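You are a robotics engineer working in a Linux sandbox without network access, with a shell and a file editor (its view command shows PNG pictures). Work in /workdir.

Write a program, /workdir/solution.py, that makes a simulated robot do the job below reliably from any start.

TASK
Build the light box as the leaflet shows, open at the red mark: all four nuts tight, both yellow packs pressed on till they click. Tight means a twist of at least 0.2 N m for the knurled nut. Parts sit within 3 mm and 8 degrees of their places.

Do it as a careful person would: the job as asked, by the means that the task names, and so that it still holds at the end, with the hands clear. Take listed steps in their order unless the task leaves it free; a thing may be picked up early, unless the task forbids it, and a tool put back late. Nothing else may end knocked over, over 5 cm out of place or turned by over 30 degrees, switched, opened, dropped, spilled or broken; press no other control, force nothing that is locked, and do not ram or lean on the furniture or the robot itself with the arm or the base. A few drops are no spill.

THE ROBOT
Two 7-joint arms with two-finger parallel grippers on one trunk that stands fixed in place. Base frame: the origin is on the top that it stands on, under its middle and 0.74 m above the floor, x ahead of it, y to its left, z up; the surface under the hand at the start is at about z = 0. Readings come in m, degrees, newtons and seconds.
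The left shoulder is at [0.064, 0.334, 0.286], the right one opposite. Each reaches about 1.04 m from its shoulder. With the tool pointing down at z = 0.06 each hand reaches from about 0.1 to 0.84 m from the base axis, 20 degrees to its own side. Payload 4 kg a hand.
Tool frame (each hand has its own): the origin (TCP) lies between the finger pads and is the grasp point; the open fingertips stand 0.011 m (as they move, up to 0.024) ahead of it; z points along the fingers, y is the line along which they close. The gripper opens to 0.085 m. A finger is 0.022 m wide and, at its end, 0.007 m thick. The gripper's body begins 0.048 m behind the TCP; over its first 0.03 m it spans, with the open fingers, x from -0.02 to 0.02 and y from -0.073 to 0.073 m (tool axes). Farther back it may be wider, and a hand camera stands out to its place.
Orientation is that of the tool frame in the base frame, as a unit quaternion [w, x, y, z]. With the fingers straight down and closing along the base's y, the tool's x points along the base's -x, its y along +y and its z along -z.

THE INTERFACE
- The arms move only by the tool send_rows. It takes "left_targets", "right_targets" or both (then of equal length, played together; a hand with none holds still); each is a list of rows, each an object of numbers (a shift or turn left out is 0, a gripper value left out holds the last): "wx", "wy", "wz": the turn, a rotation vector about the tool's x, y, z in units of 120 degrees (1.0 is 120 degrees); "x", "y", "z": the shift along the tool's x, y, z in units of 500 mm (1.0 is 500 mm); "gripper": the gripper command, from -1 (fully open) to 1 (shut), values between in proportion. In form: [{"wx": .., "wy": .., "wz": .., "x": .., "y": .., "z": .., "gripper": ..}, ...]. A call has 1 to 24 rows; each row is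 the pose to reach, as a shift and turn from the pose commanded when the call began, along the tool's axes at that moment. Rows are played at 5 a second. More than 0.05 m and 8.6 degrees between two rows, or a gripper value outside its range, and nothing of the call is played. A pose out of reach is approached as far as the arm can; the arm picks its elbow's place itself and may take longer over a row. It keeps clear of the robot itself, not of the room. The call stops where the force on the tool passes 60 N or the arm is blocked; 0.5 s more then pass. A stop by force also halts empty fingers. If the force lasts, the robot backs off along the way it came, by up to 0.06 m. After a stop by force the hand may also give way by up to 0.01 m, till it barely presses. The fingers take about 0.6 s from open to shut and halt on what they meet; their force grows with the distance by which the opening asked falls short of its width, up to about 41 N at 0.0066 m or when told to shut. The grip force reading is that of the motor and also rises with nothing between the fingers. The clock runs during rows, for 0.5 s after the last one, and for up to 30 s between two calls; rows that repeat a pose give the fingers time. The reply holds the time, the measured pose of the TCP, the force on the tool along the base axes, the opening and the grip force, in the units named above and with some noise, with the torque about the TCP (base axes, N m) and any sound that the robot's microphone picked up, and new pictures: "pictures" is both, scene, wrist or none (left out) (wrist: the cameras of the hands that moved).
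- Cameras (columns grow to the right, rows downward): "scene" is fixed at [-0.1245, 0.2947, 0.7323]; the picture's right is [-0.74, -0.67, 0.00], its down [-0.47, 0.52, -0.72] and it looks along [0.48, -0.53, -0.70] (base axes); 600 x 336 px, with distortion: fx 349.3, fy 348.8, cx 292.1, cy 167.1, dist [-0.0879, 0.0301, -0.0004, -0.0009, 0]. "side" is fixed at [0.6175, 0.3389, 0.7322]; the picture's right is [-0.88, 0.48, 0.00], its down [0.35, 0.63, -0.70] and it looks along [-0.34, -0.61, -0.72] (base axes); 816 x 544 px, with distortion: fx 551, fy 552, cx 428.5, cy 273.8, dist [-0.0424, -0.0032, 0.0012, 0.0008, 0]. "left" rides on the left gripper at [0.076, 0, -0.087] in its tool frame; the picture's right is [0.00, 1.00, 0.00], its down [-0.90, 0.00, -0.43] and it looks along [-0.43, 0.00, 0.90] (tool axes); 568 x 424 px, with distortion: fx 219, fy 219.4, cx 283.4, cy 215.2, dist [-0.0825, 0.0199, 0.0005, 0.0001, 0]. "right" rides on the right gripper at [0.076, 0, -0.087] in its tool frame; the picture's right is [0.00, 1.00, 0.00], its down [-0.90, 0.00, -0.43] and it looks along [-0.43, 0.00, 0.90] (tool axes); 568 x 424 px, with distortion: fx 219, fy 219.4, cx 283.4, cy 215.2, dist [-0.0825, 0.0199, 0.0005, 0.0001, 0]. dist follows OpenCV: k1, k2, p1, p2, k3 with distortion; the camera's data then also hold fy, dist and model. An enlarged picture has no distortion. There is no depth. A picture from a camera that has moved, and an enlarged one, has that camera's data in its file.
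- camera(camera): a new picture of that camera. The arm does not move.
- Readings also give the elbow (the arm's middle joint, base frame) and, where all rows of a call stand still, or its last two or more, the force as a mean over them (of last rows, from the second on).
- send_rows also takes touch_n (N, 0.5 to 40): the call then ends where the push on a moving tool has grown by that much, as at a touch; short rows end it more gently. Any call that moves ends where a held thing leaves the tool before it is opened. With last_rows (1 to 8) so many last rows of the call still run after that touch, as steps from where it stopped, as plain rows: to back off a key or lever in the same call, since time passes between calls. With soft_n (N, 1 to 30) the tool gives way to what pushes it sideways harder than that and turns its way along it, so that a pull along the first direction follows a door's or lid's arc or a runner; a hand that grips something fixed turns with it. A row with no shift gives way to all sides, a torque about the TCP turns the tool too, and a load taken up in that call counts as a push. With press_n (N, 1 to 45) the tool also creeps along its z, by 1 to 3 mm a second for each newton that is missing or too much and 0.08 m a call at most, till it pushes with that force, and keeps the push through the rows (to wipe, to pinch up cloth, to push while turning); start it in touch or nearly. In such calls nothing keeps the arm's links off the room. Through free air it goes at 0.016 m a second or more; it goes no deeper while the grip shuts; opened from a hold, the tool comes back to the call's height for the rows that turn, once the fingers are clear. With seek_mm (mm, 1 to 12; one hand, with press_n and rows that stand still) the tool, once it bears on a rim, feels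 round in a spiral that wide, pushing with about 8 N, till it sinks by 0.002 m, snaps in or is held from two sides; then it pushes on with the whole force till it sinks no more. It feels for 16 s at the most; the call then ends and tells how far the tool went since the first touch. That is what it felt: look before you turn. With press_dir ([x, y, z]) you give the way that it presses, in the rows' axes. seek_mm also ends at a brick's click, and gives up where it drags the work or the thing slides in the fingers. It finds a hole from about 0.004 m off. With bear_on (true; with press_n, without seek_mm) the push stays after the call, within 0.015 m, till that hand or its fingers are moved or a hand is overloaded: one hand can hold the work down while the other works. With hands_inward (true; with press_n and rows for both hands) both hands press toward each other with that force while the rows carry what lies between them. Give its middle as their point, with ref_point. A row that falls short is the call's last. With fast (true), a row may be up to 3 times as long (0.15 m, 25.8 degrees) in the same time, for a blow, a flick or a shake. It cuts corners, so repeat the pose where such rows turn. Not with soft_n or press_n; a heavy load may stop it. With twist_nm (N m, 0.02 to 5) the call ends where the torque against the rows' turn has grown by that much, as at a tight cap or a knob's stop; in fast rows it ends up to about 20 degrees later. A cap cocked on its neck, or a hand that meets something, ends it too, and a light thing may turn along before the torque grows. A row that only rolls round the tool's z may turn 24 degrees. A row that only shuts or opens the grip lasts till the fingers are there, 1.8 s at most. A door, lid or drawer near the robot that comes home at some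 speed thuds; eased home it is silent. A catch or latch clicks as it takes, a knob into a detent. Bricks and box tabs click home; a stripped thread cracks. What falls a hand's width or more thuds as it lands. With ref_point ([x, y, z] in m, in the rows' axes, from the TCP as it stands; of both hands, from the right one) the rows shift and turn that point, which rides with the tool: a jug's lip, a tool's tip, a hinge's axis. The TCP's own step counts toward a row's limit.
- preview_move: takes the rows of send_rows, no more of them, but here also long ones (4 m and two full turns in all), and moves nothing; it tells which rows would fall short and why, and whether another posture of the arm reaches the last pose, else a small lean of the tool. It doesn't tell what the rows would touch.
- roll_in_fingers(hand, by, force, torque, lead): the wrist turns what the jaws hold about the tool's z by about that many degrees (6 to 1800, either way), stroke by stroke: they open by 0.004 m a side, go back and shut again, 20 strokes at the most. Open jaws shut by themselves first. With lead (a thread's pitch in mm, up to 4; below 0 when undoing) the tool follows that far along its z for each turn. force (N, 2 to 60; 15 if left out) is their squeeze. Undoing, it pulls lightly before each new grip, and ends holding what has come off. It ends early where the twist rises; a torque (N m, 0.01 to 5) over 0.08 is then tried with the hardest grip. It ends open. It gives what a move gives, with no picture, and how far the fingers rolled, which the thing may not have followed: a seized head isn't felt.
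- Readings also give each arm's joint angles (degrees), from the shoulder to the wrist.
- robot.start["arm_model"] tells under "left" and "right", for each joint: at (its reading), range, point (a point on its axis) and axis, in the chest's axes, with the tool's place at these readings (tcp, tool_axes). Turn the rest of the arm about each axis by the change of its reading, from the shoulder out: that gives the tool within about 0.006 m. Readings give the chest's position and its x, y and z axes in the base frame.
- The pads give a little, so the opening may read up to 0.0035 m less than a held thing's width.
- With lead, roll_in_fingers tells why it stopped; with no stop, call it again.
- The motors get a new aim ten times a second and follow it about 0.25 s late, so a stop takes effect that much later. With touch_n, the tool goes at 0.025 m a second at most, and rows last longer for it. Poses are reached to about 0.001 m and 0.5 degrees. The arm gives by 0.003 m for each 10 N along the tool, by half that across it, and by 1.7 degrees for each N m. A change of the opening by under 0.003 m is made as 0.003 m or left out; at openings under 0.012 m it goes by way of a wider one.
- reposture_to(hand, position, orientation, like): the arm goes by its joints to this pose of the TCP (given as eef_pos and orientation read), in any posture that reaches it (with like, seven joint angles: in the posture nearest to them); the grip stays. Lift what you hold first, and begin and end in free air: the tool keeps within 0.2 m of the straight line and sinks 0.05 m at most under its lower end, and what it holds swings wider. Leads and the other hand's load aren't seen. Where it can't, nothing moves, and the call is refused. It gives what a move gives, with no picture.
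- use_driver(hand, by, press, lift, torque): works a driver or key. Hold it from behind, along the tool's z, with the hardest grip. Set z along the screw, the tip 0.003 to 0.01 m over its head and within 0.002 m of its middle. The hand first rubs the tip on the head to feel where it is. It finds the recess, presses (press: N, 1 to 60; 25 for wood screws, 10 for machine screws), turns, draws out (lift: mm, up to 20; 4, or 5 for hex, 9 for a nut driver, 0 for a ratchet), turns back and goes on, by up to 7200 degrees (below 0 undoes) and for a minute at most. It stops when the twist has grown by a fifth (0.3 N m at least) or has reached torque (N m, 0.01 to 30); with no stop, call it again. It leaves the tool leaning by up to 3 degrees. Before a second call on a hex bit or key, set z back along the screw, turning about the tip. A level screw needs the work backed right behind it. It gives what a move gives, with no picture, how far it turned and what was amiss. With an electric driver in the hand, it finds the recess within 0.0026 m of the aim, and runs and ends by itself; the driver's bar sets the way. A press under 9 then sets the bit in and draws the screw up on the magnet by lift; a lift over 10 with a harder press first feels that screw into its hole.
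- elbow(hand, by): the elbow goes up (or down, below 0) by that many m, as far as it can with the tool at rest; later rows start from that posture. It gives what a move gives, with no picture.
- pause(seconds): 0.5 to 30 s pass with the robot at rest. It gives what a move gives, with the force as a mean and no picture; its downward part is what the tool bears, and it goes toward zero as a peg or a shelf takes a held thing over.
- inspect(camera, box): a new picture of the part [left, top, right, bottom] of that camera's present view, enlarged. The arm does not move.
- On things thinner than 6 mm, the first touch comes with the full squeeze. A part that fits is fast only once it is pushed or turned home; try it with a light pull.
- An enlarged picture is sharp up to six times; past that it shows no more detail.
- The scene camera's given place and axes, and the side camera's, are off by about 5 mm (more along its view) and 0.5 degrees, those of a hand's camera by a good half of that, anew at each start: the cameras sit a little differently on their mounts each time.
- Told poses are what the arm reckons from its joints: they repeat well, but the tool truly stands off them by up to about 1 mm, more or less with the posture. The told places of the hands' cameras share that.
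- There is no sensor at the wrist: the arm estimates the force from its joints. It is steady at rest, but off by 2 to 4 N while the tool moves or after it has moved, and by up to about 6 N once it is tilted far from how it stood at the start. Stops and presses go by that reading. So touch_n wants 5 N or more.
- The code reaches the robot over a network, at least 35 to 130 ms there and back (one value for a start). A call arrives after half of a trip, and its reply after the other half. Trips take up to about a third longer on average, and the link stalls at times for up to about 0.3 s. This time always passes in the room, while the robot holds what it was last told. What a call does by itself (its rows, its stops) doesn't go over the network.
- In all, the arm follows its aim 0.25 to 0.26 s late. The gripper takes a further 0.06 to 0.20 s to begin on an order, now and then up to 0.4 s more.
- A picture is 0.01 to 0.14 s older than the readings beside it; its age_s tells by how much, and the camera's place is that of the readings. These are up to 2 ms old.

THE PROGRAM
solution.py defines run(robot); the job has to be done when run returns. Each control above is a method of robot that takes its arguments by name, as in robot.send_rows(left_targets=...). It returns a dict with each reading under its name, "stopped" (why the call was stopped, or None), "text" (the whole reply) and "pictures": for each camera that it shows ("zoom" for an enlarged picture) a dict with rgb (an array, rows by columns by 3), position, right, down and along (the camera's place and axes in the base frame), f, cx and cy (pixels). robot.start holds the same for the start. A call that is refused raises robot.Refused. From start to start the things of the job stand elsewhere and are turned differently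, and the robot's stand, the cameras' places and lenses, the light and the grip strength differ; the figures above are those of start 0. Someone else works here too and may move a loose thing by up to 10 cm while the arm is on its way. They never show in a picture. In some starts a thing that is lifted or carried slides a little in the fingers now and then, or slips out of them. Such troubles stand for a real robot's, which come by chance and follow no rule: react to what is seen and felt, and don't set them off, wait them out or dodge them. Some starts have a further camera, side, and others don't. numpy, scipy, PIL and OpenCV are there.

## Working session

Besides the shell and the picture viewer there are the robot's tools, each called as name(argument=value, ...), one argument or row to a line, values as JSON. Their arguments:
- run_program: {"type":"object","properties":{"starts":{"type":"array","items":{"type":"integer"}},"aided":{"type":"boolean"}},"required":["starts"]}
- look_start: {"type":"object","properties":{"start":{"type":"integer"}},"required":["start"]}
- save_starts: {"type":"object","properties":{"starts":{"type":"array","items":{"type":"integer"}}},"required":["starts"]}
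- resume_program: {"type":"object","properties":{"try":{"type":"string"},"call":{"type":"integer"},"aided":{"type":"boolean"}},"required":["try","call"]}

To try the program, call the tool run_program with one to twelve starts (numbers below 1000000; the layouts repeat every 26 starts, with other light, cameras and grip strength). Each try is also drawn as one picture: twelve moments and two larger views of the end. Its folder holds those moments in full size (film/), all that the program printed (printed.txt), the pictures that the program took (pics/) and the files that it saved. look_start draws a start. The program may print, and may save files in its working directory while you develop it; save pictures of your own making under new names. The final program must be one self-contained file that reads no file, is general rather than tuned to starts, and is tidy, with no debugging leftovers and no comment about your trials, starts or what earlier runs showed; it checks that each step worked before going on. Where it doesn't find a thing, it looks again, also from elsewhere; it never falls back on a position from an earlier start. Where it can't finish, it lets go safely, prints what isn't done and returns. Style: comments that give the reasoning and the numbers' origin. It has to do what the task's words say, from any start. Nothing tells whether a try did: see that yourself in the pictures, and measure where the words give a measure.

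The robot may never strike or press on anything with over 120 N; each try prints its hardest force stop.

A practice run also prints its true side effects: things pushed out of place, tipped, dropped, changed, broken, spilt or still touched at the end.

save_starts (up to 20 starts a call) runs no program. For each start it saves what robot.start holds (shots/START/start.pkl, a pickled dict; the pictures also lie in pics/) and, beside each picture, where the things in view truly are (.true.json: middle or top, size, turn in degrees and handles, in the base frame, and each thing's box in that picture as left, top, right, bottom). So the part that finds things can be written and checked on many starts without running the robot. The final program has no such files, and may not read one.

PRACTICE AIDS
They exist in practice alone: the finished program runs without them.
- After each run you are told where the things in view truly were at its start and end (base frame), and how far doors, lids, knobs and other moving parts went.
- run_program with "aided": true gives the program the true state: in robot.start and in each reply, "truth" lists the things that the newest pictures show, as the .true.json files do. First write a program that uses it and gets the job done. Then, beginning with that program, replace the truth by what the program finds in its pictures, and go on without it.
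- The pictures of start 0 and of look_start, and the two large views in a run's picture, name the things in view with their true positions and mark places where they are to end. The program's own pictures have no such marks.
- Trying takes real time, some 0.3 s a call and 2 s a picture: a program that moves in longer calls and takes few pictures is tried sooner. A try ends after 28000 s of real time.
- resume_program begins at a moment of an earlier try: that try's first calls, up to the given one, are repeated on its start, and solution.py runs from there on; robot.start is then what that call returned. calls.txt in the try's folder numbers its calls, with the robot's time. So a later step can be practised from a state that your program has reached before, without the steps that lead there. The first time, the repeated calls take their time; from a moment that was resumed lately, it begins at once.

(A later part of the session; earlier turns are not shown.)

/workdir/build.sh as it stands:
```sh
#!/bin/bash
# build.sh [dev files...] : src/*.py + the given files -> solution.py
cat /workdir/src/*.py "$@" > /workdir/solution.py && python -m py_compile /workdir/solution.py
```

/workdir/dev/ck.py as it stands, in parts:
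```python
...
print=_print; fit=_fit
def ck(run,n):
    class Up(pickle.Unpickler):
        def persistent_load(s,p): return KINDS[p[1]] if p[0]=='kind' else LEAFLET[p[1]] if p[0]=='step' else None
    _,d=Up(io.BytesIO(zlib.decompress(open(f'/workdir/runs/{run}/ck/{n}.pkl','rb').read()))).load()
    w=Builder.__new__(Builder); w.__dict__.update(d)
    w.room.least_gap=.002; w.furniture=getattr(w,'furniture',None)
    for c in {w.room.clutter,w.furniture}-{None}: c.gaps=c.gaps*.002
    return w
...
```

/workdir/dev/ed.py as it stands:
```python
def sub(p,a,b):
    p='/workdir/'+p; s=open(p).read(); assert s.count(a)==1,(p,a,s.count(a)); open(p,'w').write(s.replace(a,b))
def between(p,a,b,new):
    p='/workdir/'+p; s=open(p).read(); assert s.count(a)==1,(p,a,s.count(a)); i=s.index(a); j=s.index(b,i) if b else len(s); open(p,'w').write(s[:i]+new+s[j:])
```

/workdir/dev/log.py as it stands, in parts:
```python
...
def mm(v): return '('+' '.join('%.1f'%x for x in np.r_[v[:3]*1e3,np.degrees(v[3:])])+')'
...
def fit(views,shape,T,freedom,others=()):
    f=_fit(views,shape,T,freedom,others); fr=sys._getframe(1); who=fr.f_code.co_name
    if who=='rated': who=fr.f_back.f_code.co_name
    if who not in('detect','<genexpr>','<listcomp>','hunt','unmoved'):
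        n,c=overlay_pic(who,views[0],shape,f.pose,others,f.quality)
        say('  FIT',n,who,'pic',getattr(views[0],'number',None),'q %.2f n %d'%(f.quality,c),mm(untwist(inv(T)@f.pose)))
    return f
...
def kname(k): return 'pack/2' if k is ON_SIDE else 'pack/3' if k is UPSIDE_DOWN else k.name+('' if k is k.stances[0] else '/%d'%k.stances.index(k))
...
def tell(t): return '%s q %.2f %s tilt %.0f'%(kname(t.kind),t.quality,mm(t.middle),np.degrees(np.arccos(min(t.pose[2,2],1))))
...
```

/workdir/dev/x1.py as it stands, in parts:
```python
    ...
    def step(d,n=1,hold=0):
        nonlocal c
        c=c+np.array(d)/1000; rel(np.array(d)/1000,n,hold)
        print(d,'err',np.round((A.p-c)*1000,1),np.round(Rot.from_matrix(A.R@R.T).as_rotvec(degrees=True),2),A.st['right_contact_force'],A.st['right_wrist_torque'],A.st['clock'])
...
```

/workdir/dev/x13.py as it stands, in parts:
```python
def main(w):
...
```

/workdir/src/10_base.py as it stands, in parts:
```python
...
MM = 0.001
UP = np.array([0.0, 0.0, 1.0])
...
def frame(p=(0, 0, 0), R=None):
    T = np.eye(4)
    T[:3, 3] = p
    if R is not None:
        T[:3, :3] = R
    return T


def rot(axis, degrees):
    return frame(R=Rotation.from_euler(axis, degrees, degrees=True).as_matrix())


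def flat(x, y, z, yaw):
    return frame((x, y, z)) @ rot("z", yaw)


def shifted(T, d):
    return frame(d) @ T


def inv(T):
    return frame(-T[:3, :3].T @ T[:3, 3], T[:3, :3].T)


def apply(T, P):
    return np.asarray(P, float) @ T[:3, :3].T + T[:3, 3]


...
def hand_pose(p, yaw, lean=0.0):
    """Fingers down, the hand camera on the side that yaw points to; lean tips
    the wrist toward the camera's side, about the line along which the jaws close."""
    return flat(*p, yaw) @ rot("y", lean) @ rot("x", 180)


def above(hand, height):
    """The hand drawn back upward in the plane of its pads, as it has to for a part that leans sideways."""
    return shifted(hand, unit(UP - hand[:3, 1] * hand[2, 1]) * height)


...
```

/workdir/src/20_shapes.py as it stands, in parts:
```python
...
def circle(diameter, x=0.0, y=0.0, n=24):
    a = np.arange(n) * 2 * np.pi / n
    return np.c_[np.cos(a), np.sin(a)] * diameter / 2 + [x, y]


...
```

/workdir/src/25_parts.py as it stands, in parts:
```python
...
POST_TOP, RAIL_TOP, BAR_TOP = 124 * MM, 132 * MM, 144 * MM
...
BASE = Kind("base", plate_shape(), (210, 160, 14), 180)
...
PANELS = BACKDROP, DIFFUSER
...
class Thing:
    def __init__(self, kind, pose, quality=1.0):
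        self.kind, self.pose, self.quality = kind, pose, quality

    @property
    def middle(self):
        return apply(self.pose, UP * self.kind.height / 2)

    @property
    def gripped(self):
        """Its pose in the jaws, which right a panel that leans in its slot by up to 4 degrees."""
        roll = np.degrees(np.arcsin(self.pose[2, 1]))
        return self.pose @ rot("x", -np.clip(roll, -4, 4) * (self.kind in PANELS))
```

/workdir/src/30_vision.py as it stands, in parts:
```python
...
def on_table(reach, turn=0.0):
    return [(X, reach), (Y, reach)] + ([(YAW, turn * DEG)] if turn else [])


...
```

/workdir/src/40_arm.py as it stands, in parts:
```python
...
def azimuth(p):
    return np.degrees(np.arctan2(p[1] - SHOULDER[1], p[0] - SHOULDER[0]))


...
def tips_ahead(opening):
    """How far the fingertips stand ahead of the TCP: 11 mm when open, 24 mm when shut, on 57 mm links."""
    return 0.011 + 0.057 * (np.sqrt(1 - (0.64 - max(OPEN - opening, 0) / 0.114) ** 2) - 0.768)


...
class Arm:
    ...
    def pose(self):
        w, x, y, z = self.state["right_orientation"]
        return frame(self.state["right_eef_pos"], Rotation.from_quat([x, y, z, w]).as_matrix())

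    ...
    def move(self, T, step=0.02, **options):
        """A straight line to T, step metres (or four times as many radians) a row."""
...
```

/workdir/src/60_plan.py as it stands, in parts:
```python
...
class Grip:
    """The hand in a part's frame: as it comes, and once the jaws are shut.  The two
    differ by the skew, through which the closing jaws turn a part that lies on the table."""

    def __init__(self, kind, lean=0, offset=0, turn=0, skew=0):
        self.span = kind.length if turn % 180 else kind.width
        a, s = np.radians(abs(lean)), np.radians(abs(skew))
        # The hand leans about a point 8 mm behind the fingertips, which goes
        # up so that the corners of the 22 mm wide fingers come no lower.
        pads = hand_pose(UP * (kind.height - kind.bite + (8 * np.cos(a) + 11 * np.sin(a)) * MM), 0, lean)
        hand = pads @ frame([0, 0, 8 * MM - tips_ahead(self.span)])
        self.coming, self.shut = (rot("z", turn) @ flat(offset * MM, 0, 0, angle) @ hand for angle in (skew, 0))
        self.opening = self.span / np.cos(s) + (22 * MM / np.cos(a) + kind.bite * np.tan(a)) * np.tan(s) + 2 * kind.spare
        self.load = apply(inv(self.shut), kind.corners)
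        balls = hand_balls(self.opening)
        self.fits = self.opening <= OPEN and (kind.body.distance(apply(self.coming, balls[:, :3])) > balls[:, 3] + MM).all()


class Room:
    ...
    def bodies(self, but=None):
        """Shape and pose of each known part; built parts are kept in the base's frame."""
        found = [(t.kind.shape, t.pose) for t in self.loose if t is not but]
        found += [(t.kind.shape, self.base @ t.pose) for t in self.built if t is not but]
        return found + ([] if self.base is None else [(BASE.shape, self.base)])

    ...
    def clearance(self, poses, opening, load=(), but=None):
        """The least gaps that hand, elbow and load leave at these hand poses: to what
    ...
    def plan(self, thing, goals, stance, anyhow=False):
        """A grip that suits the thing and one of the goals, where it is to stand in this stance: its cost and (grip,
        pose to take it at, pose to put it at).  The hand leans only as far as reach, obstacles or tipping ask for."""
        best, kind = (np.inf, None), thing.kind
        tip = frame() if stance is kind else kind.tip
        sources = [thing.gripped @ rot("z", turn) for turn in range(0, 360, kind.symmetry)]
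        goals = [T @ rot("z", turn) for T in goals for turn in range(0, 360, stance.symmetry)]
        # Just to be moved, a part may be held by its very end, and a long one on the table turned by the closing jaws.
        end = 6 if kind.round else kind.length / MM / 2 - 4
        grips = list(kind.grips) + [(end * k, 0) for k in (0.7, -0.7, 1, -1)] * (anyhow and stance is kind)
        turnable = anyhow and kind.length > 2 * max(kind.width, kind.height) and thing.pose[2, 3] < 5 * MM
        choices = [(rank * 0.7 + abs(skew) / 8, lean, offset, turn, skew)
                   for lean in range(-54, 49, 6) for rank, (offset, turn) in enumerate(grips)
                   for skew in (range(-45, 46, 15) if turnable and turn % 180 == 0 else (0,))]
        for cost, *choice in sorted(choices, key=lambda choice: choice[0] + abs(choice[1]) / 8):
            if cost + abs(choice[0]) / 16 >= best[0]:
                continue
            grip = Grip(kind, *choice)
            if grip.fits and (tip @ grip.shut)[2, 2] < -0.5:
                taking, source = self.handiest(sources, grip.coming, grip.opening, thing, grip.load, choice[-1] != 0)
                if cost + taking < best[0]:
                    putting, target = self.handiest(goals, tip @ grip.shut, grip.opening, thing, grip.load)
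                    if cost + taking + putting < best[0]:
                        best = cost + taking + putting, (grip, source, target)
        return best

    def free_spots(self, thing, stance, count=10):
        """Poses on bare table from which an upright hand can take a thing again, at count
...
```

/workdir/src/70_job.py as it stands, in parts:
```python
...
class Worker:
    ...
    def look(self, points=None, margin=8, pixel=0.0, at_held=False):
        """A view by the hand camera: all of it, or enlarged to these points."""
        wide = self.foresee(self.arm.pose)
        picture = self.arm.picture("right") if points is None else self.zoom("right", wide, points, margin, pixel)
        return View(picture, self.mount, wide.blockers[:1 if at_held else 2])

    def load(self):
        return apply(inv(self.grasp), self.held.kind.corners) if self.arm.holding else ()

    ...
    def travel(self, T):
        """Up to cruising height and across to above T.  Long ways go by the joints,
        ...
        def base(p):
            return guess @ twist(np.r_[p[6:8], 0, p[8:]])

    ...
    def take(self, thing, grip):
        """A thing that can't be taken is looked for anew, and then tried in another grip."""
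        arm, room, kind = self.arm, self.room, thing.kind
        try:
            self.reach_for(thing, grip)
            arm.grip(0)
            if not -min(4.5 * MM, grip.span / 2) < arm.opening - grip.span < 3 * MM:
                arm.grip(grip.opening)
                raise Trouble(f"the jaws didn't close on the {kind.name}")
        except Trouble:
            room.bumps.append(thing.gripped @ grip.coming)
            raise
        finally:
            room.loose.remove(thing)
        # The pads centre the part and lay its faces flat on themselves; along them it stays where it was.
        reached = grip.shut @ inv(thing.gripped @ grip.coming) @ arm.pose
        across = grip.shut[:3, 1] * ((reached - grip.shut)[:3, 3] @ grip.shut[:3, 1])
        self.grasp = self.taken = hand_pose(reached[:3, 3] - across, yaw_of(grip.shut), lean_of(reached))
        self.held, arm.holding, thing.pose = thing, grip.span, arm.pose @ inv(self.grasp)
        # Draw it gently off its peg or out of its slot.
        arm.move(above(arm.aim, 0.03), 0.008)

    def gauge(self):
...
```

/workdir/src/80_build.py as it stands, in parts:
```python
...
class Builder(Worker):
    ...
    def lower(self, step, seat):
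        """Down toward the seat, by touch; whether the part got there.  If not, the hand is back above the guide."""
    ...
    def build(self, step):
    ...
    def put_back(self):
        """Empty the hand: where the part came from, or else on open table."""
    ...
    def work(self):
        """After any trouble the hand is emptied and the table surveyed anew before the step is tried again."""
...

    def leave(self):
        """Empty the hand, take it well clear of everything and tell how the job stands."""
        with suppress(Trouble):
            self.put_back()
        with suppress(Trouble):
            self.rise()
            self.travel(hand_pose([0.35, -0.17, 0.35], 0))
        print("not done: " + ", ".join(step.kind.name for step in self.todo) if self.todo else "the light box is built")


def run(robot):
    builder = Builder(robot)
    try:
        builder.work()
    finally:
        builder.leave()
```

View /tmp/v.png

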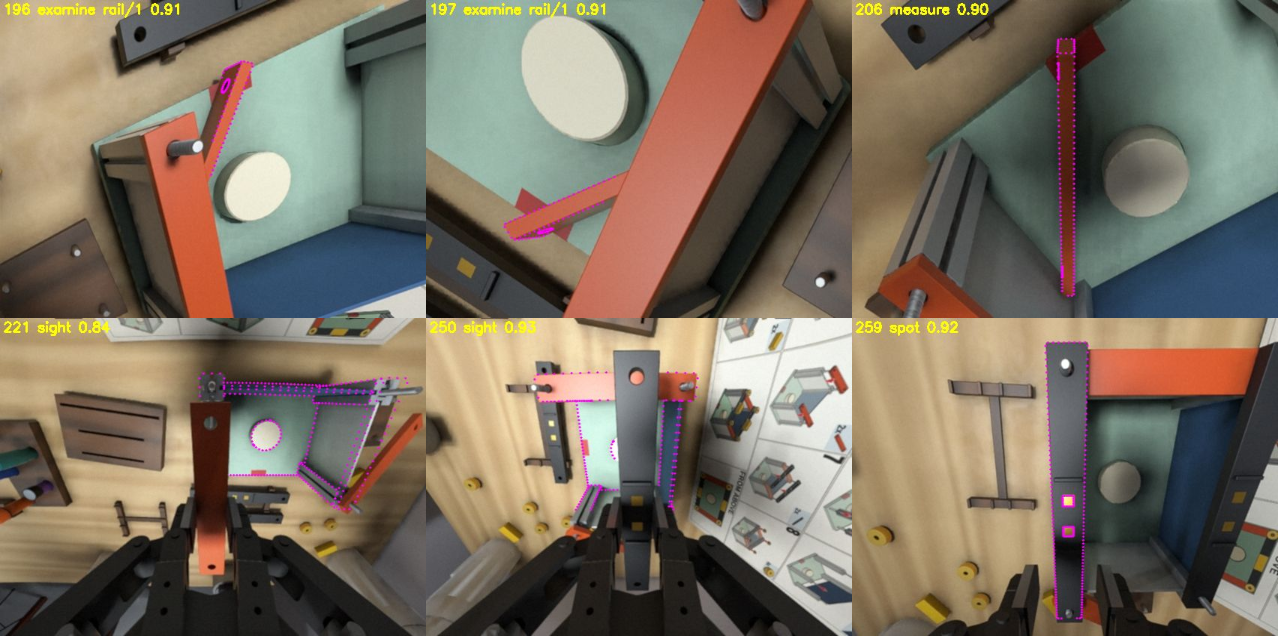

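```bash
cd /workdir && export OMP_NUM_THREADS=1 && python - <<'E'
exec(open('dev/ed.py').read())
between('src/60_plan.py','''    """The hand in a part's frame: as it comes''','''        self.load = apply''','''    """The hand in a part's frame: as it comes, and once the jaws are shut.  The two differ by the
    skew and the roll, through which the closing jaws turn a part on the table or right one that leans."""

    def __init__(self, kind, lean=0, offset=0, turn=0, roll=0, skew=0):
        self.span = kind.length if turn % 180 else kind.width
        a, r, s = np.radians(np.abs([lean, roll, skew]))
        # The hand leans about a point 8 mm behind the fingertips, which goes
        # up so that the corners of the 22 mm wide fingers come no lower.
        pads = hand_pose(UP * (kind.height - kind.bite + (8 * np.cos(a) + 11 * np.sin(a)) * MM), 0, lean)
        hand, middle = pads @ frame([0, 0, 8 * MM - tips_ahead(self.span)]), frame(UP * kind.height / 2)
        skewed, self.shut = (rot("z", turn) @ flat(offset * MM, 0, 0, angle) @ hand for angle in (skew, 0))
        self.coming = middle @ rot("x", roll) @ inv(middle) @ skewed
        self.opening = (self.span / np.cos(s) + (22 * MM / np.cos(a) + kind.bite * np.tan(a)) * np.tan(s)
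                        + kind.height * np.sin(r) + 2 * kind.spare)
''')
between('src/60_plan.py','''        # Just to be moved, a part may be held''','''        for cost, *choice in sorted''','''        # Just to be moved, a part may be held by its very end, and a long one turned or righted by the closing jaws.
        end = 6 if kind.round else kind.length / MM / 2 - 4
        grips = list(kind.grips) + [(end * k, 0) for k in (0.7, -0.7, 1, -1)] * (anyhow and stance is kind)
        slants = []
        if anyhow and kind.length > 2 * max(kind.width, kind.height):
            slants += [(0, skew) for skew in (15, -15, 30, -30, 45, -45) if thing.pose[2, 3] < 5 * MM]
            slants += [(roll, 0) for roll in (thing.roll, -thing.roll) if abs(roll) > 4]
        choices = [(rank * 0.7 + abs(roll + skew) / 8, lean, offset, turn, roll, skew) for lean in range(-54, 49, 6)
                   for rank, (offset, turn) in enumerate(grips) for roll, skew in [(0, 0)] + slants * (turn % 180 == 0)]
''')
between('src/25_parts.py','''    @property
    def gripped''',None,'''    @property
    def roll(self):
        return np.degrees(np.arctan2(self.pose[2, 1], self.pose[2, 2]))

    @property
    def gripped(self):
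        """Its pose in the jaws, which right a panel that leans in its slot by up to 4 degrees."""
        return self.pose @ rot("x", -np.clip(self.roll, -4, 4) * (self.kind in PANELS))
''')
sub('src/70_job.py','''        # Draw it gently off its peg or out of its slot.
        arm.move(above(arm.aim, 0.03), 0.008)
''','''        self.draw_out()

    def draw_out(self):
        """Draw the held part gently off its peg or out of its slot, and aside if it lies under a rail, which it would unhook."""
        arm = self.arm
        arm.move(above(arm.aim, 0.03), 0.008)

        def gap(aside):
            way = [shifted(arm.aim, (*aside, z)) for z in np.arange(0, 0.12, 0.005)]
            return min(self.room.clearance(way, arm.opening, self.load())[0], 2 * MM)

        if gap((0, 0)) < 0:
            aside = max([(0, 0), *circle(0.03, n=12), *circle(0.06, n=12)], key=gap)
            arm.move(shifted(arm.aim, (*aside, 0)), 0.008, touch_n=8)
''')
between('src/80_build.py','''    def leave(self):''','''def run(robot)''','''    def review(self):
        """A last look from above; the names of the parts on top of the box that it doesn't show in their places."""
        room, middle = self.room, self.room.base[:3, 3]
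        self.travel(hand_pose(middle + UP * 0.3, azimuth(middle)) @ frame([-0.05, 0, 0]))
        view = self.look(apply(room.base, BASE.corners) + UP * BAR_TOP, 14)
        return [t.kind.name for t in room.built if t.pose[2, 3] >= POST_TOP
                and fit([view], t.kind.shape, room.base @ t.pose, on_table(3 * MM), room.bodies(t)).quality < 0.4]

    def leave(self):
        """Empty the hand, take it well clear of everything and tell how the job stands."""
        undone = [step.kind.name for step in self.todo]
        with suppress(Trouble):
            self.put_back()
            undone = undone or self.review()
        with suppress(Trouble):
            self.travel(hand_pose([0.35, -0.17, 0.35], 0))
        print("not done: " + ", ".join(undone) if undone else "the light box is built")


''')
E
./build.sh; cat > /tmp/t.py <<'E'
exec(open('/workdir/dev/ck.py').read())
say=lambda *a:None
import time
for run,n,name in(('041_start13',369,'rail'),('041_start14',335,'rail'),('037_start23',None,'light bar'),('037_start21',None,'rail')):
    n=n or max(int(x[:-4]) for x in os.listdir('runs/'+run+'/ck'))
    w=ck(run,n); room=w.room; step=w.todo[0]
    for t in [t for t in room.loose if t.kind.name==name]:
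      for st in {t.kind,t.kind.before}:
        t0=time.time(); c,p=room.plan(t,room.free_spots(t,st),st,True)
        print(run,tell(t),'roll %.0f'%t.roll,kname(st),'%.1f'%c,p and (mm((p[1]@p[0].coming)[:3,2]),mm(p[0].shut[:3,3]),round(p[0].opening,3)),'%.0fs'%(time.time()-t0))
E
python /tmp/t.py; cat resume.sh
```

```text
041_start13 rail q 0.87 (157.8 -47.0 20.4) tilt 11 roll -11 rail 2.5 ('(-0.3 0.8 -1000.0)', '(0.0 0.0 24.4)', np.float64(0.036)) 1s
041_start14 rail/1 q 0.90 (381.1 -218.8 26.3) tilt 38 roll 38 rail/1 15.3 ('(5.0 -208.4 -978.0)', '(47.7 0.0 35.4)', np.float64(0.031)) 5s
041_start14 rail/1 q 0.90 (381.1 -218.8 26.3) tilt 38 roll 38 rail 21.1 ('(-9.7 406.1 -913.8)', '(31.9 0.0 36.1)', np.float64(0.031)) 8s
037_start23 light bar q 0.77 (165.6 8.4 14.2) tilt 8 roll -6 light bar 5.0 ('(-3.0 32.9 -999.5)', '(66.9 0.0 26.9)', np.float64(0.035)) 5s
037_start21 rail q 0.82 (375.3 -126.1 13.1) tilt 10 roll -9 rail 8.6 ('(246.6 -134.5 -959.7)', '(77.9 0.0 26.6)', np.float64(0.034)) 9s
#!/bin/bash
# resume.sh RUNDIR CALL devfiles...
python - "$1" "$2" > /tmp/resume.py <<'P'
import sys,base64
print("\nRESUME=%r"%base64.b64encode(open(f'/workdir/runs/{sys.argv[1]}/ck/{sys.argv[2]}.pkl','rb').read()).decode())
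P
shift; shift
/workdir/build.sh /tmp/resume.py "$@"
```

```bash
cd /workdir && export OMP_NUM_THREADS=1 && python - <<'E'
exec(open('dev/ed.py').read())
sub('src/80_build.py',"azimuth(middle)) @ frame([-0.05, 0, 0]))","azimuth(middle)))")
E
cat > resumes.sh <<'E'
#!/bin/bash
# resumes.sh STEPS RUN:CALL ... : one solution.py for several resumes (picked by clock); STEPS=0 runs to the end
python - "$@" > /tmp/resume.py <<'P'
import sys,base64
print("\nRESUMES={")
for a in sys.argv[2:]:
    run,call=a.split(':'); d=f'/workdir/runs/{run}'
    n=int(call)-sum(' REFUSED ' in l and int(l.split()[0])<=int(call) for l in open(d+'/log.txt'))
    t=[float(l.split()[1]) for l in open(d+'/calls.txt') if l.split()[0]==str(n)][0]
    print("%r:%r,"%(t,base64.b64encode(open(f'{d}/ck/{call}.pkl','rb').read()).decode())); sys.stderr.write(f'{run} resume at {n}\n')
print('''}
_make=make
def make(robot):
    global RESUME
    RESUME=RESUMES[min(RESUMES,key=lambda t,c=robot.pause(seconds=.5)['clock']:abs(t-c))]; w=_make(robot); NCALL[0]+=1; return w''')
if int(sys.argv[1]): print(f'def main(w):\n    w.todo=w.todo[:{sys.argv[1]}]; w.work(); w.leave()')
P
/workdir/build.sh /workdir/dev/log.py /tmp/resume.py
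E
chmod +x resumes.sh; ./resumes.sh 1 041_start13:369 041_start14:335 041_start9:424
```

```text
041_start13 resume at 369
041_start14 resume at 335
041_start9 resume at 424
```

resume_program(
  try="041_start9",
  call=424,
  aided=true,
)

```text
start 9: the program ran to its end; ended at 1195 s after 70 calls; force stops 0; side effects: none; picture: runs/042_start9/film.png
truly, at the start (base frame, m): light box base middle [0.415, -0.042, 0.078], turned -90.0 degrees; grooved post middle [0.471, -0.183, 0.065], turned -86.0 degrees; grooved post middle [0.476, -0.253, 0.065], turned -86.0 degrees; grooved post middle [0.407, -0.188, 0.065], turned -86.0 degrees; grooved post middle [0.413, -0.258, 0.065], turned -86.0 degrees; diffuser panel middle [0.378, 0.231, 0.059], turned -100.0 degrees; diffuser panel middle [0.417, 0.224, 0.059], turned -100.0 degrees; backdrop panel middle [0.456, 0.217, 0.059], turned -100.0 degrees; sample puck middle [0.507, -0.387, 0.012], turned -165.0 degrees; top rail middle [0.19, 0.212, 0.016], turned -92.0 degrees; light bar middle [0.238, -0.005, 0.02], turned -94.0 degrees; top rail middle [0.246, 0.21, 0.016], turned -92.0 degrees; light bar middle [0.292, -0.008, 0.02], turned -94.0 degrees; knurled nut middle [0.19, -0.179, 0.008], turned -151.0 degrees; knurled nut middle [0.077, -0.117, 0.008], turned 176.0 degrees; knurled nut middle [0.271, -0.219, 0.008], turned -174.0 degrees
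truly, at the end (base frame, m): light box base middle [0.415, -0.042, 0.078], turned -90.0 degrees; grooved post middle [0.481, 0.048, 0.069], turned 90.0 degrees; grooved post middle [0.351, 0.048, 0.069], turned 0.0 degrees; grooved post middle [0.48, -0.132, 0.069], turned -1.0 degrees; grooved post middle [0.35, -0.131, 0.069], turned -90.0 degrees; diffuser panel middle [0.416, 0.049, 0.068], turned 180.0 degrees; diffuser panel middle [0.414, -0.133, 0.068], turned 179.0 degrees; backdrop panel middle [0.481, -0.043, 0.068], turned -90.0 degrees; sample puck middle [0.415, -0.042, 0.02], turned 166.0 degrees; top rail middle [0.415, 0.048, 0.128], turned 180.0 degrees; light bar middle [0.238, -0.005, 0.02], turned -94.0 degrees; top rail middle [0.415, -0.132, 0.128], turned 180.0 degrees; light bar middle [0.292, -0.008, 0.02], turned -94.0 degrees; knurled nut middle [0.19, -0.179, 0.008], turned -151.0 degrees; knurled nut middle [0.077, -0.117, 0.008], turned 176.0 degrees; knurled nut middle [0.271, -0.219, 0.008], turned -174.0 degrees
left 0 calls 492 t 1194.3 events 3
```

resume_program(
  try="041_start13",
  call=369,
  aided=true,
)

```text
start 13: the program ran to its end; ended at 862 s after 63 calls; force stops 0; side effects: none; picture: runs/043_start13/film.png
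truly, at the start (base frame, m): light box base middle [0.42, -0.22, 0.078], turned -77.0 degrees; grooved post middle [0.483, -0.427, 0.065], turned -100.0 degrees; grooved post middle [0.47, -0.496, 0.065], turned -100.0 degrees; grooved post middle [0.42, -0.415, 0.065], turned -100.0 degrees; grooved post middle [0.407, -0.484, 0.065], turned -100.0 degrees; diffuser panel middle [0.416, 0.037, 0.059], turned -87.0 degrees; diffuser panel middle [0.456, 0.04, 0.059], turned -87.0 degrees; backdrop panel middle [0.495, 0.042, 0.059], turned -87.0 degrees; sample puck middle [0.137, -0.193, 0.012], turned 98.0 degrees; top rail middle [0.155, -0.049, 0.016], turned -67.0 degrees; light bar middle [0.23, -0.23, 0.02], turned -90.0 degrees; top rail middle [0.207, -0.027, 0.016], turned -67.0 degrees; light bar middle [0.162, -0.387, 0.008], turned -85.0 degrees; knurled nut middle [0.23, -0.427, 0.008], turned -79.0 degrees; knurled nut middle [0.225, -0.544, 0.008], turned 121.0 degrees; knurled nut middle [0.285, -0.384, 0.008], turned -39.0 degrees
truly, at the end (base frame, m): light box base middle [0.421, -0.22, 0.078], turned -77.0 degrees; grooved post middle [0.337, -0.148, 0.069], turned -78.0 degrees; grooved post middle [0.504, -0.293, 0.069], turned -78.0 degrees; grooved post middle [0.378, -0.323, 0.069], turned -77.0 degrees; grooved post middle [0.464, -0.118, 0.069], turned -76.0 degrees; diffuser panel middle [0.4, -0.133, 0.068], turned -167.0 degrees; diffuser panel middle [0.441, -0.308, 0.068], turned -166.0 degrees; backdrop panel middle [0.485, -0.205, 0.068], turned 103.0 degrees; sample puck middle [0.421, -0.221, 0.02], turned -104.0 degrees; top rail middle [0.401, -0.133, 0.128], turned -167.0 degrees; light bar middle [0.23, -0.23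, 0.02], turned -90.0 degrees; top rail middle [0.442, -0.308, 0.128], turned -167.0 degrees; light bar middle [0.162, -0.387, 0.008], turned -85.0 degrees; knurled nut middle [0.23, -0.427, 0.008], turned -79.0 degrees; knurled nut middle [0.225, -0.544, 0.008], turned 121.0 degrees; knurled nut middle [0.285, -0.384, 0.008], turned -39.0 degrees
left 0 calls 430 t 861.4 events 2
```

resume_program(
  try="041_start14",
  call=335,
  aided=true,
)

```text
start 14: the program ran to its end; ended at 874 s after 86 calls; force stops 0; side effects: none; picture: runs/044_start14/film.png
truly, at the start (base frame, m): light box base middle [0.414, -0.224, 0.078], turned -99.0 degrees; grooved post middle [0.491, -0.418, 0.065], turned -109.0 degrees; grooved post middle [0.469, -0.485, 0.065], turned -109.0 degrees; grooved post middle [0.431, -0.398, 0.065], turned -109.0 degrees; grooved post middle [0.408, -0.464, 0.065], turned -109.0 degrees; diffuser panel middle [0.363, 0.022, 0.059], turned -87.0 degrees; diffuser panel middle [0.403, 0.024, 0.059], turned -87.0 degrees; backdrop panel middle [0.443, 0.026, 0.059], turned -87.0 degrees; sample puck middle [0.328, -0.558, 0.012], turned 108.0 degrees; top rail middle [0.201, -0.001, 0.016], turned -87.0 degrees; light bar middle [0.16, -0.255, 0.008], turned -89.0 degrees; top rail middle [0.257, 0.002, 0.016], turned -87.0 degrees; light bar middle [0.275, -0.218, 0.02], turned -90.0 degrees; knurled nut middle [0.228, -0.374, 0.008], turned -18.0 degrees; knurled nut middle [0.253, -0.564, 0.008], turned 64.0 degrees; knurled nut middle [0.285, -0.384, 0.008], turned -115.0 degrees
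truly, at the end (base frame, m): light box base middle [0.414, -0.224, 0.078], turned -99.0 degrees; grooved post middle [0.465, -0.323, 0.069], turned -101.0 degrees; grooved post middle [0.336, -0.303, 0.069], turned -99.0 degrees; grooved post middle [0.493, -0.145, 0.069], turned -97.0 degrees; grooved post middle [0.364, -0.125, 0.069], turned -99.0 degrees; diffuser panel middle [0.428, -0.135, 0.068], turned 171.0 degrees; diffuser panel middle [0.401, -0.314, 0.068], turned 171.0 degrees; backdrop panel middle [0.48, -0.234, 0.068], turned -99.0 degrees; sample puck middle [0.415, -0.224, 0.02], turned 129.0 degrees; top rail middle [0.428, -0.134, 0.128], turned -9.0 degrees; light bar middle [0.16, -0.255, 0.008], turned -89.0 degrees; top rail middle [0.401, -0.313, 0.128], turned 171.0 degrees; light bar middle [0.275, -0.218, 0.02], turned -90.0 degrees; knurled nut middle [0.228, -0.374, 0.008], turned -18.0 degrees; knurled nut middle [0.253, -0.564, 0.008], turned 64.0 degrees; knurled nut middle [0.285, -0.384, 0.008], turned -115.0 degrees
left 0 calls 419 t 874.3 events 3
```

```bash
cd /workdir && ls && cat build.sh && for r in runs/04[234]_*; do echo == $r; tail -n 5 $r/ev.txt; done; wc -l src/*; awk 'length>130{print FILENAME": "FNR": "length}' src/*
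```

```text
__pycache__
build.sh
dev
fits
pics
resume.sh
resumes.sh
runs
shots
solution.py
src
start0
view
#!/bin/bash
# build.sh [dev files...] : src/*.py + the given files -> solution.py
cat /workdir/src/*.py "$@" > /workdir/solution.py && python -m py_compile /workdir/solution.py
== runs/042_start9
   odd top rail tilt 90 [0.394, -0.084, 0.026]
   exam 2 rail q 0.93 (340.0 -334.7 3.8) tilt 2 TRUE-EST (0.0 -0.3 0.2) tilt 180
492 the light box is built
== runs/043_start13
   odd top rail tilt 12 [0.157, -0.047, 0.018]
430 the light box is built
== runs/044_start14
   odd top rail tilt 129 [0.381, -0.219, 0.026]
   exam 4 rail q 0.86 (154.9 154.5 3.4) tilt 1 
419 the light box is built
  102 src/10_base.py
   85 src/20_shapes.py
  197 src/25_parts.py
  182 src/30_vision.py
  131 src/40_arm.py
  221 src/50_scene.py
  180 src/60_plan.py
  333 src/70_job.py
  348 src/80_build.py
 1779 total
```

```bash
cd /workdir; cat dev/log.py
```

```text
# ---- development harness
import pickle,time,os,base64,zlib,sys,traceback
HARD={}; NFIT=[0]; NCALL=[0]; TRUTH=[None]; W=[None]; CLOCK=[0]
def say(*a): open('log.txt','a').write(' '.join(str(np.round(x,4)) if isinstance(x,(float,np.ndarray)) else str(x) for x in a)+'\n')
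def mm(v): return '('+' '.join('%.1f'%x for x in np.r_[v[:3]*1e3,np.degrees(v[3:])])+')'
def short(T): return '[%.1f %.1f %.1f %.1f°]'%(*(T[:3,3]*1e3),yaw_of(T))
_print=print
def print(*a): say('PRINT',*a); open('ev.txt','a').write(f'{NCALL[0]} '+' '.join(map(str,a))+'\n')
def overlay_pic(tag,view,shape,pose,others,q):
    n=NFIT[0]; NFIT[0]+=1
    im=np.ascontiguousarray(np.clip(view.rgb[...,::-1],0,255).astype(np.uint8))
    uv,_,_=outline_in(view,shape,pose,np.eye(6)[:1],others)
    for u,v in uv: cv2.circle(im,(int(u*8),int(v*8)),7,(255,0,255),-1,cv2.LINE_AA,3)
    os.makedirs('fits',exist_ok=True); cv2.putText(im,f'{n} {tag} {q:.2f}',(4,18),0,.6,(0,255,255),2); cv2.imwrite(f'fits/{n:03d}.jpg',im,[1,80])
    return n,len(uv)
_fit=fit
def fit(views,shape,T,freedom,others=()):
    f=_fit(views,shape,T,freedom,others); fr=sys._getframe(1); who=fr.f_code.co_name
    if who=='rated': who=fr.f_back.f_code.co_name
    if who not in('detect','<genexpr>','<listcomp>','hunt','unmoved'):
        n,c=overlay_pic(who,views[0],shape,f.pose,others,f.quality)
        say('  FIT',n,who,'pic',getattr(views[0],'number',None),'q %.2f n %d'%(f.quality,c),mm(untwist(inv(T)@f.pose)))
    return f
LASTC=[0]; _colour_at=colour_at
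def colour_at(*a,**k): LASTC[0]=_colour_at(*a,**k); return LASTC[0]
class Spy:
    def __init__(s,robot): s.r=robot; s.start=robot.start; s.Refused=robot.Refused
    def __getattr__(s,c):
        def call(**k):
            NCALL[0]+=1
            try: t=getattr(s.r,c)(**k)
            except s.Refused as e: say(NCALL[0],c,'REFUSED',e); raise
            CLOCK[0]=t.get('clock',CLOCK[0])
            if c in('camera','inspect','preview_move'):
                TRUTH[0]=t.get('truth')
                for p in t['pictures'].values(): p['number']=NCALL[0]
                return t
            rows=k.get('right_targets',[])
            o=' '.join(f'{a}={round(b,4) if isinstance(b,float) else b}' for a,b in k.items() if a not in('right_targets','like','position','orientation','hand'))
            if rows and 'gripper' in rows[0]: o+='grip %.2f'%rows[0]['gripper']
            known=('eef_pos','orientation','contact_force','wrist_torque','grip_width','grip_force','joint angles','elbow')
            extra=' | '.join(l for l in t['text'].split('\n') if not l.startswith(tuple(h+'_'+q for h in('left','right') for q in known)+('chest','clock','stopped','right joints allow','head pan','left_mean','right_mean','hardest','stops so','left joints allow')) and l!=t['stopped'])
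            for l in t['text'].split('\n'):
                if l.startswith(('hardest','stops so')) and HARD.get(l[:5])!=l: HARD[l[:5]]=l; extra+=' !! '+l
            w_,x_,y_,z_=t['right_orientation']; off=np.linalg.norm(links(posture(frame(t['right_eef_pos'],Rotation.from_quat([x_,y_,z_,w_]).as_matrix())))[0][:3,3]-t['right_elbow'])
            if off>.05 and NCALL[0]>1: extra+=' ELBOW %.0f %s'%(off*1e3,t['right_joint angles'])
            say(NCALL[0],c[:4],len(rows),o,'t',t['clock'],'p',' '.join('%.1f'%(x*1e3) for x in t['right_eef_pos']),'F',t['right_contact_force'],'w %.1f'%(t['right_grip_width']*1e3),t['right_grip_force'],(t['stopped'] or '')[:90],extra,*([t['right_wrist_torque'],t['right_joint angles'][6]] if c[:4]=='roll' else []))
            return t
        return call
_vi=View.__init__
def _init(s,picture,*a,**k): _vi(s,picture,*a,**k); s.number=picture.get('number')
View.__init__=_init
def kname(k): return 'pack/2' if k is ON_SIDE else 'pack/3' if k is UPSIDE_DOWN else k.name+('' if k is k.stances[0] else '/%d'%k.stances.index(k))
KINDS={kname(s):s for k in list(globals().values()) if isinstance(k,Kind) for s in k.stances+[k]}
class Pk(pickle.Pickler):
    def persistent_id(s,o):
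        if isinstance(o,Kind): return ('kind',kname(o))
        if isinstance(o,Step): return ('step',LEAFLET.index(o))
        if isinstance(o,Spy): return ('spy',0)
    def reducer_override(s,o):
        if isinstance(o,type) and o.__name__ in globals() and globals()[o.__name__] is o: return (eval,(f'__import__("builtins").G[{o.__name__!r}]',))
        return NotImplemented
import builtins,io; builtins.G=globals()
def save(w,name):
    rgb=w.wide.rgb; w.wide.rgb=None; st=w.arm.state; w.arm.state={}; cls={id(c):(c,c.gaps) for c in (w.room.clutter,) if c}; af=w.at_first; w.at_first=af and ([],af[1])
    for c,g in cls.values(): c.gaps=np.int8(np.clip(g/.002,-100,100))
    b=io.BytesIO(); Pk(b).dump((NCALL[0],w.__dict__)); w.wide.rgb=rgb; w.arm.state=st; w.at_first=af
    for c,g in cls.values(): c.gaps=g
    os.makedirs('ck',exist_ok=True); open(f'ck/{NCALL[0]}.pkl','wb').write(zlib.compress(b.getvalue())); say('CHECKPOINT',NCALL[0],name)
def make(robot):
    spy=Spy(robot)
    if 'RESUME' not in globals(): return Builder(spy)
    class Up(pickle.Unpickler):
        def persistent_load(s,p): return KINDS[p[1]] if p[0]=='kind' else LEAFLET[p[1]] if p[0]=='step' else spy
    NCALL[0],d=Up(io.BytesIO(zlib.decompress(base64.b64decode(RESUME)))).load()
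    r=robot.pause(seconds=.5); r2=robot.camera(camera='right'); NCALL[0]+=2
    spy.start={**robot.start,**r,'pictures':r2['pictures']}
    w=Builder(spy); w.__dict__.update(d); w.arm.state=dict(spy.start)
    for c in {w.room.clutter}-{None}: c.gaps=c.gaps*.002
    return w
def after(cls,name,fn,before=None):
    old=getattr(cls,name)
    def new(s,*a,**k):
        if before: before(s,*a)
        r=old(s,*a,**k)
        if fn: fn(s,r,*a)
        return r
    setattr(cls,name,new)
after(Builder,'build',None,lambda w,step,*a:save(w,'STEP %d %s'%(LEAFLET.index(step),step.kind.name)))
after(Builder,'survey',lambda w,r:say('SURVEY base',short(w.room.base),'wall %.3f'%w.room.wall,'mount',mm(untwist(w.mount)),*[kname(t.kind)+short(t.pose) for t in w.room.loose]))
after(Worker,'take',None,lambda w,t,g:say('TAKE',kname(t.kind),short(t.pose),'lean %.0f'%lean_of(g.shut),'at',mm(g.shut[:3,3]),'turn %.0f %.0f'%(yaw_of(g.shut),yaw_of(g.coming))))
def near_truth(p):
    c=[(np.linalg.norm(t['centre']-p),i,t) for i,t in enumerate(TRUTH[0] or []) if t['name']!='light box base']
    if c and min(c)[0]<.04: t=min(c)[2]; return 'TRUE-EST',mm(t['centre']-p),'tilt',t['tilt']
    return ()
after(Worker,'gauge',lambda w,r:say('  GAUGE',mm(untwist(w.taken@inv(w.grasp))),*near_truth(apply(w.arm.pose@inv(w.grasp),UP*w.held.kind.height/2))))
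after(Builder,'spot',lambda w,r,step:say('SPOT',sys._getframe(2).f_code.co_name,step.kind.name,'colour %.2f'%LASTC[0],*near_truth(apply(w.room.base@step.place,UP*step.kind.height/2))))
after(Builder,'lower',lambda w,r,step,seat:say('LOWER',step.kind.name,r,mm(w.arm.pose[:3,3]-seat[:3,3])))
def dump(views,name,extra): pickle.dump(([{k:v for k,v in x.__dict__.items() if k not in('rgb','blockers','_slopes')}|{'rgb':np.uint8(x.rgb),'hand':x.blockers[0][1]} for x in views],extra),open(name,'wb'))
def tell(t): return '%s q %.2f %s tilt %.0f'%(kname(t.kind),t.quality,mm(t.middle),np.degrees(np.arccos(min(t.pose[2,2],1))))
_hunt=hunt
def hunt(views,wood,kind,feet,others,count,guesses=()):
    r=_hunt(views,wood,kind,feet,others,count,guesses)
    if W[0] is None: return r
    if guesses:
        n=[overlay_pic('examine '+kname(r[0].kind),v,r[0].kind.shape,r[0].pose,others,r[0].quality)[0] for v in views]
        say('EXAMINE',n,tell(guesses[0]),'->',tell(r[0]),*near_truth(r[0].middle)); open('ev.txt','a').write('   exam %d %s %s\n'%(n[0],tell(r[0]),' '.join(map(str,near_truth(r[0].middle)))))
        dump(views,f'exam{n[0]}.pkl',(W[0].arm.opening,wood,kname(guesses[0].kind),guesses[0].pose,[(kname(t.kind),t.pose) for t in W[0].room.loose]+[(kname(t.kind),W[0].room.base@t.pose) for t in W[0].room.built]+[('base',W[0].room.base)],TRUTH[0]))
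    else: say('HUNT',*[tell(t)+';' for t in r[:5]])
    return r
after(Worker,'examine',lambda w,r,g:say('EXAMINED',tell(r),*near_truth(r.middle)))
after(Builder,'doubted',lambda w,r,t:sys._getframe(2).f_code.co_name=='recover' and say('DOUBTED %.2f'%r.quality))
after(Worker,'show',lambda w,r:say('  SHOWN',*near_truth(apply(w.arm.pose@inv(w.grasp),UP*w.held.kind.height/2))))
after(Worker,'relay',lambda w,r,t,spots,st,worth:say('RELAY',kname(t.kind),kname(st),worth,r))
after(Room,'plan',lambda room,r,t,*a:say('  PLAN',kname(t.kind),mm(t.middle),'cost %.1f'%r[0]))
def odd(w,views):
    if 'truth' not in w.arm.robot.start: return
    for t in w.arm.robot.r.camera(camera='scene')['truth']:
        if t['tilt']>6: say('ODD',t); open('ev.txt','a').write(f"   odd {t['name']} tilt {t['tilt']} {t['centre']}\n")
    NCALL[0]+=1
    dump(views,f'views{NCALL[0]}.pkl',w.arm.opening)
after(Builder,'overlook',odd)
def score(robot):
    if 'truth' not in robot.start: return ''
    seen={}
    for cam in('scene','right'):
        for t in robot.camera(camera=cam)['truth']: seen[(t['name'],*t['centre'])]=t
    b=[t for t in seen.values() if t['name']=='light box base']
    if not b: return 'nobase'
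    B=flat(*b[0]['centre'][:2],0,b[0]['yaw'])
    for t in seen.values(): say('END',t['name'],mm(apply(inv(B),t['centre'])),'yaw',round(wrap(t['yaw']-b[0]['yaw'])),'tilt',t['tilt'],t['foot_top_z'],{k:v for k,v in t.items() if k not in('name','centre','size','yaw','tilt','foot_top_z')} or '')
def run(robot):
    w=W[0]=make(robot)
    try: (main if 'main' in globals() else Builder.work)(w)
    except Exception: say(traceback.format_exc()); _print('CRASH',traceback.format_exc()[-300:])
    if 'main' not in globals(): w.leave()
    score(robot)
    _print('left',len(w.todo),'calls',NCALL[0],'t',CLOCK[0],'events',len(open('ev.txt').readlines()) if os.path.exists('ev.txt') else 0)
```

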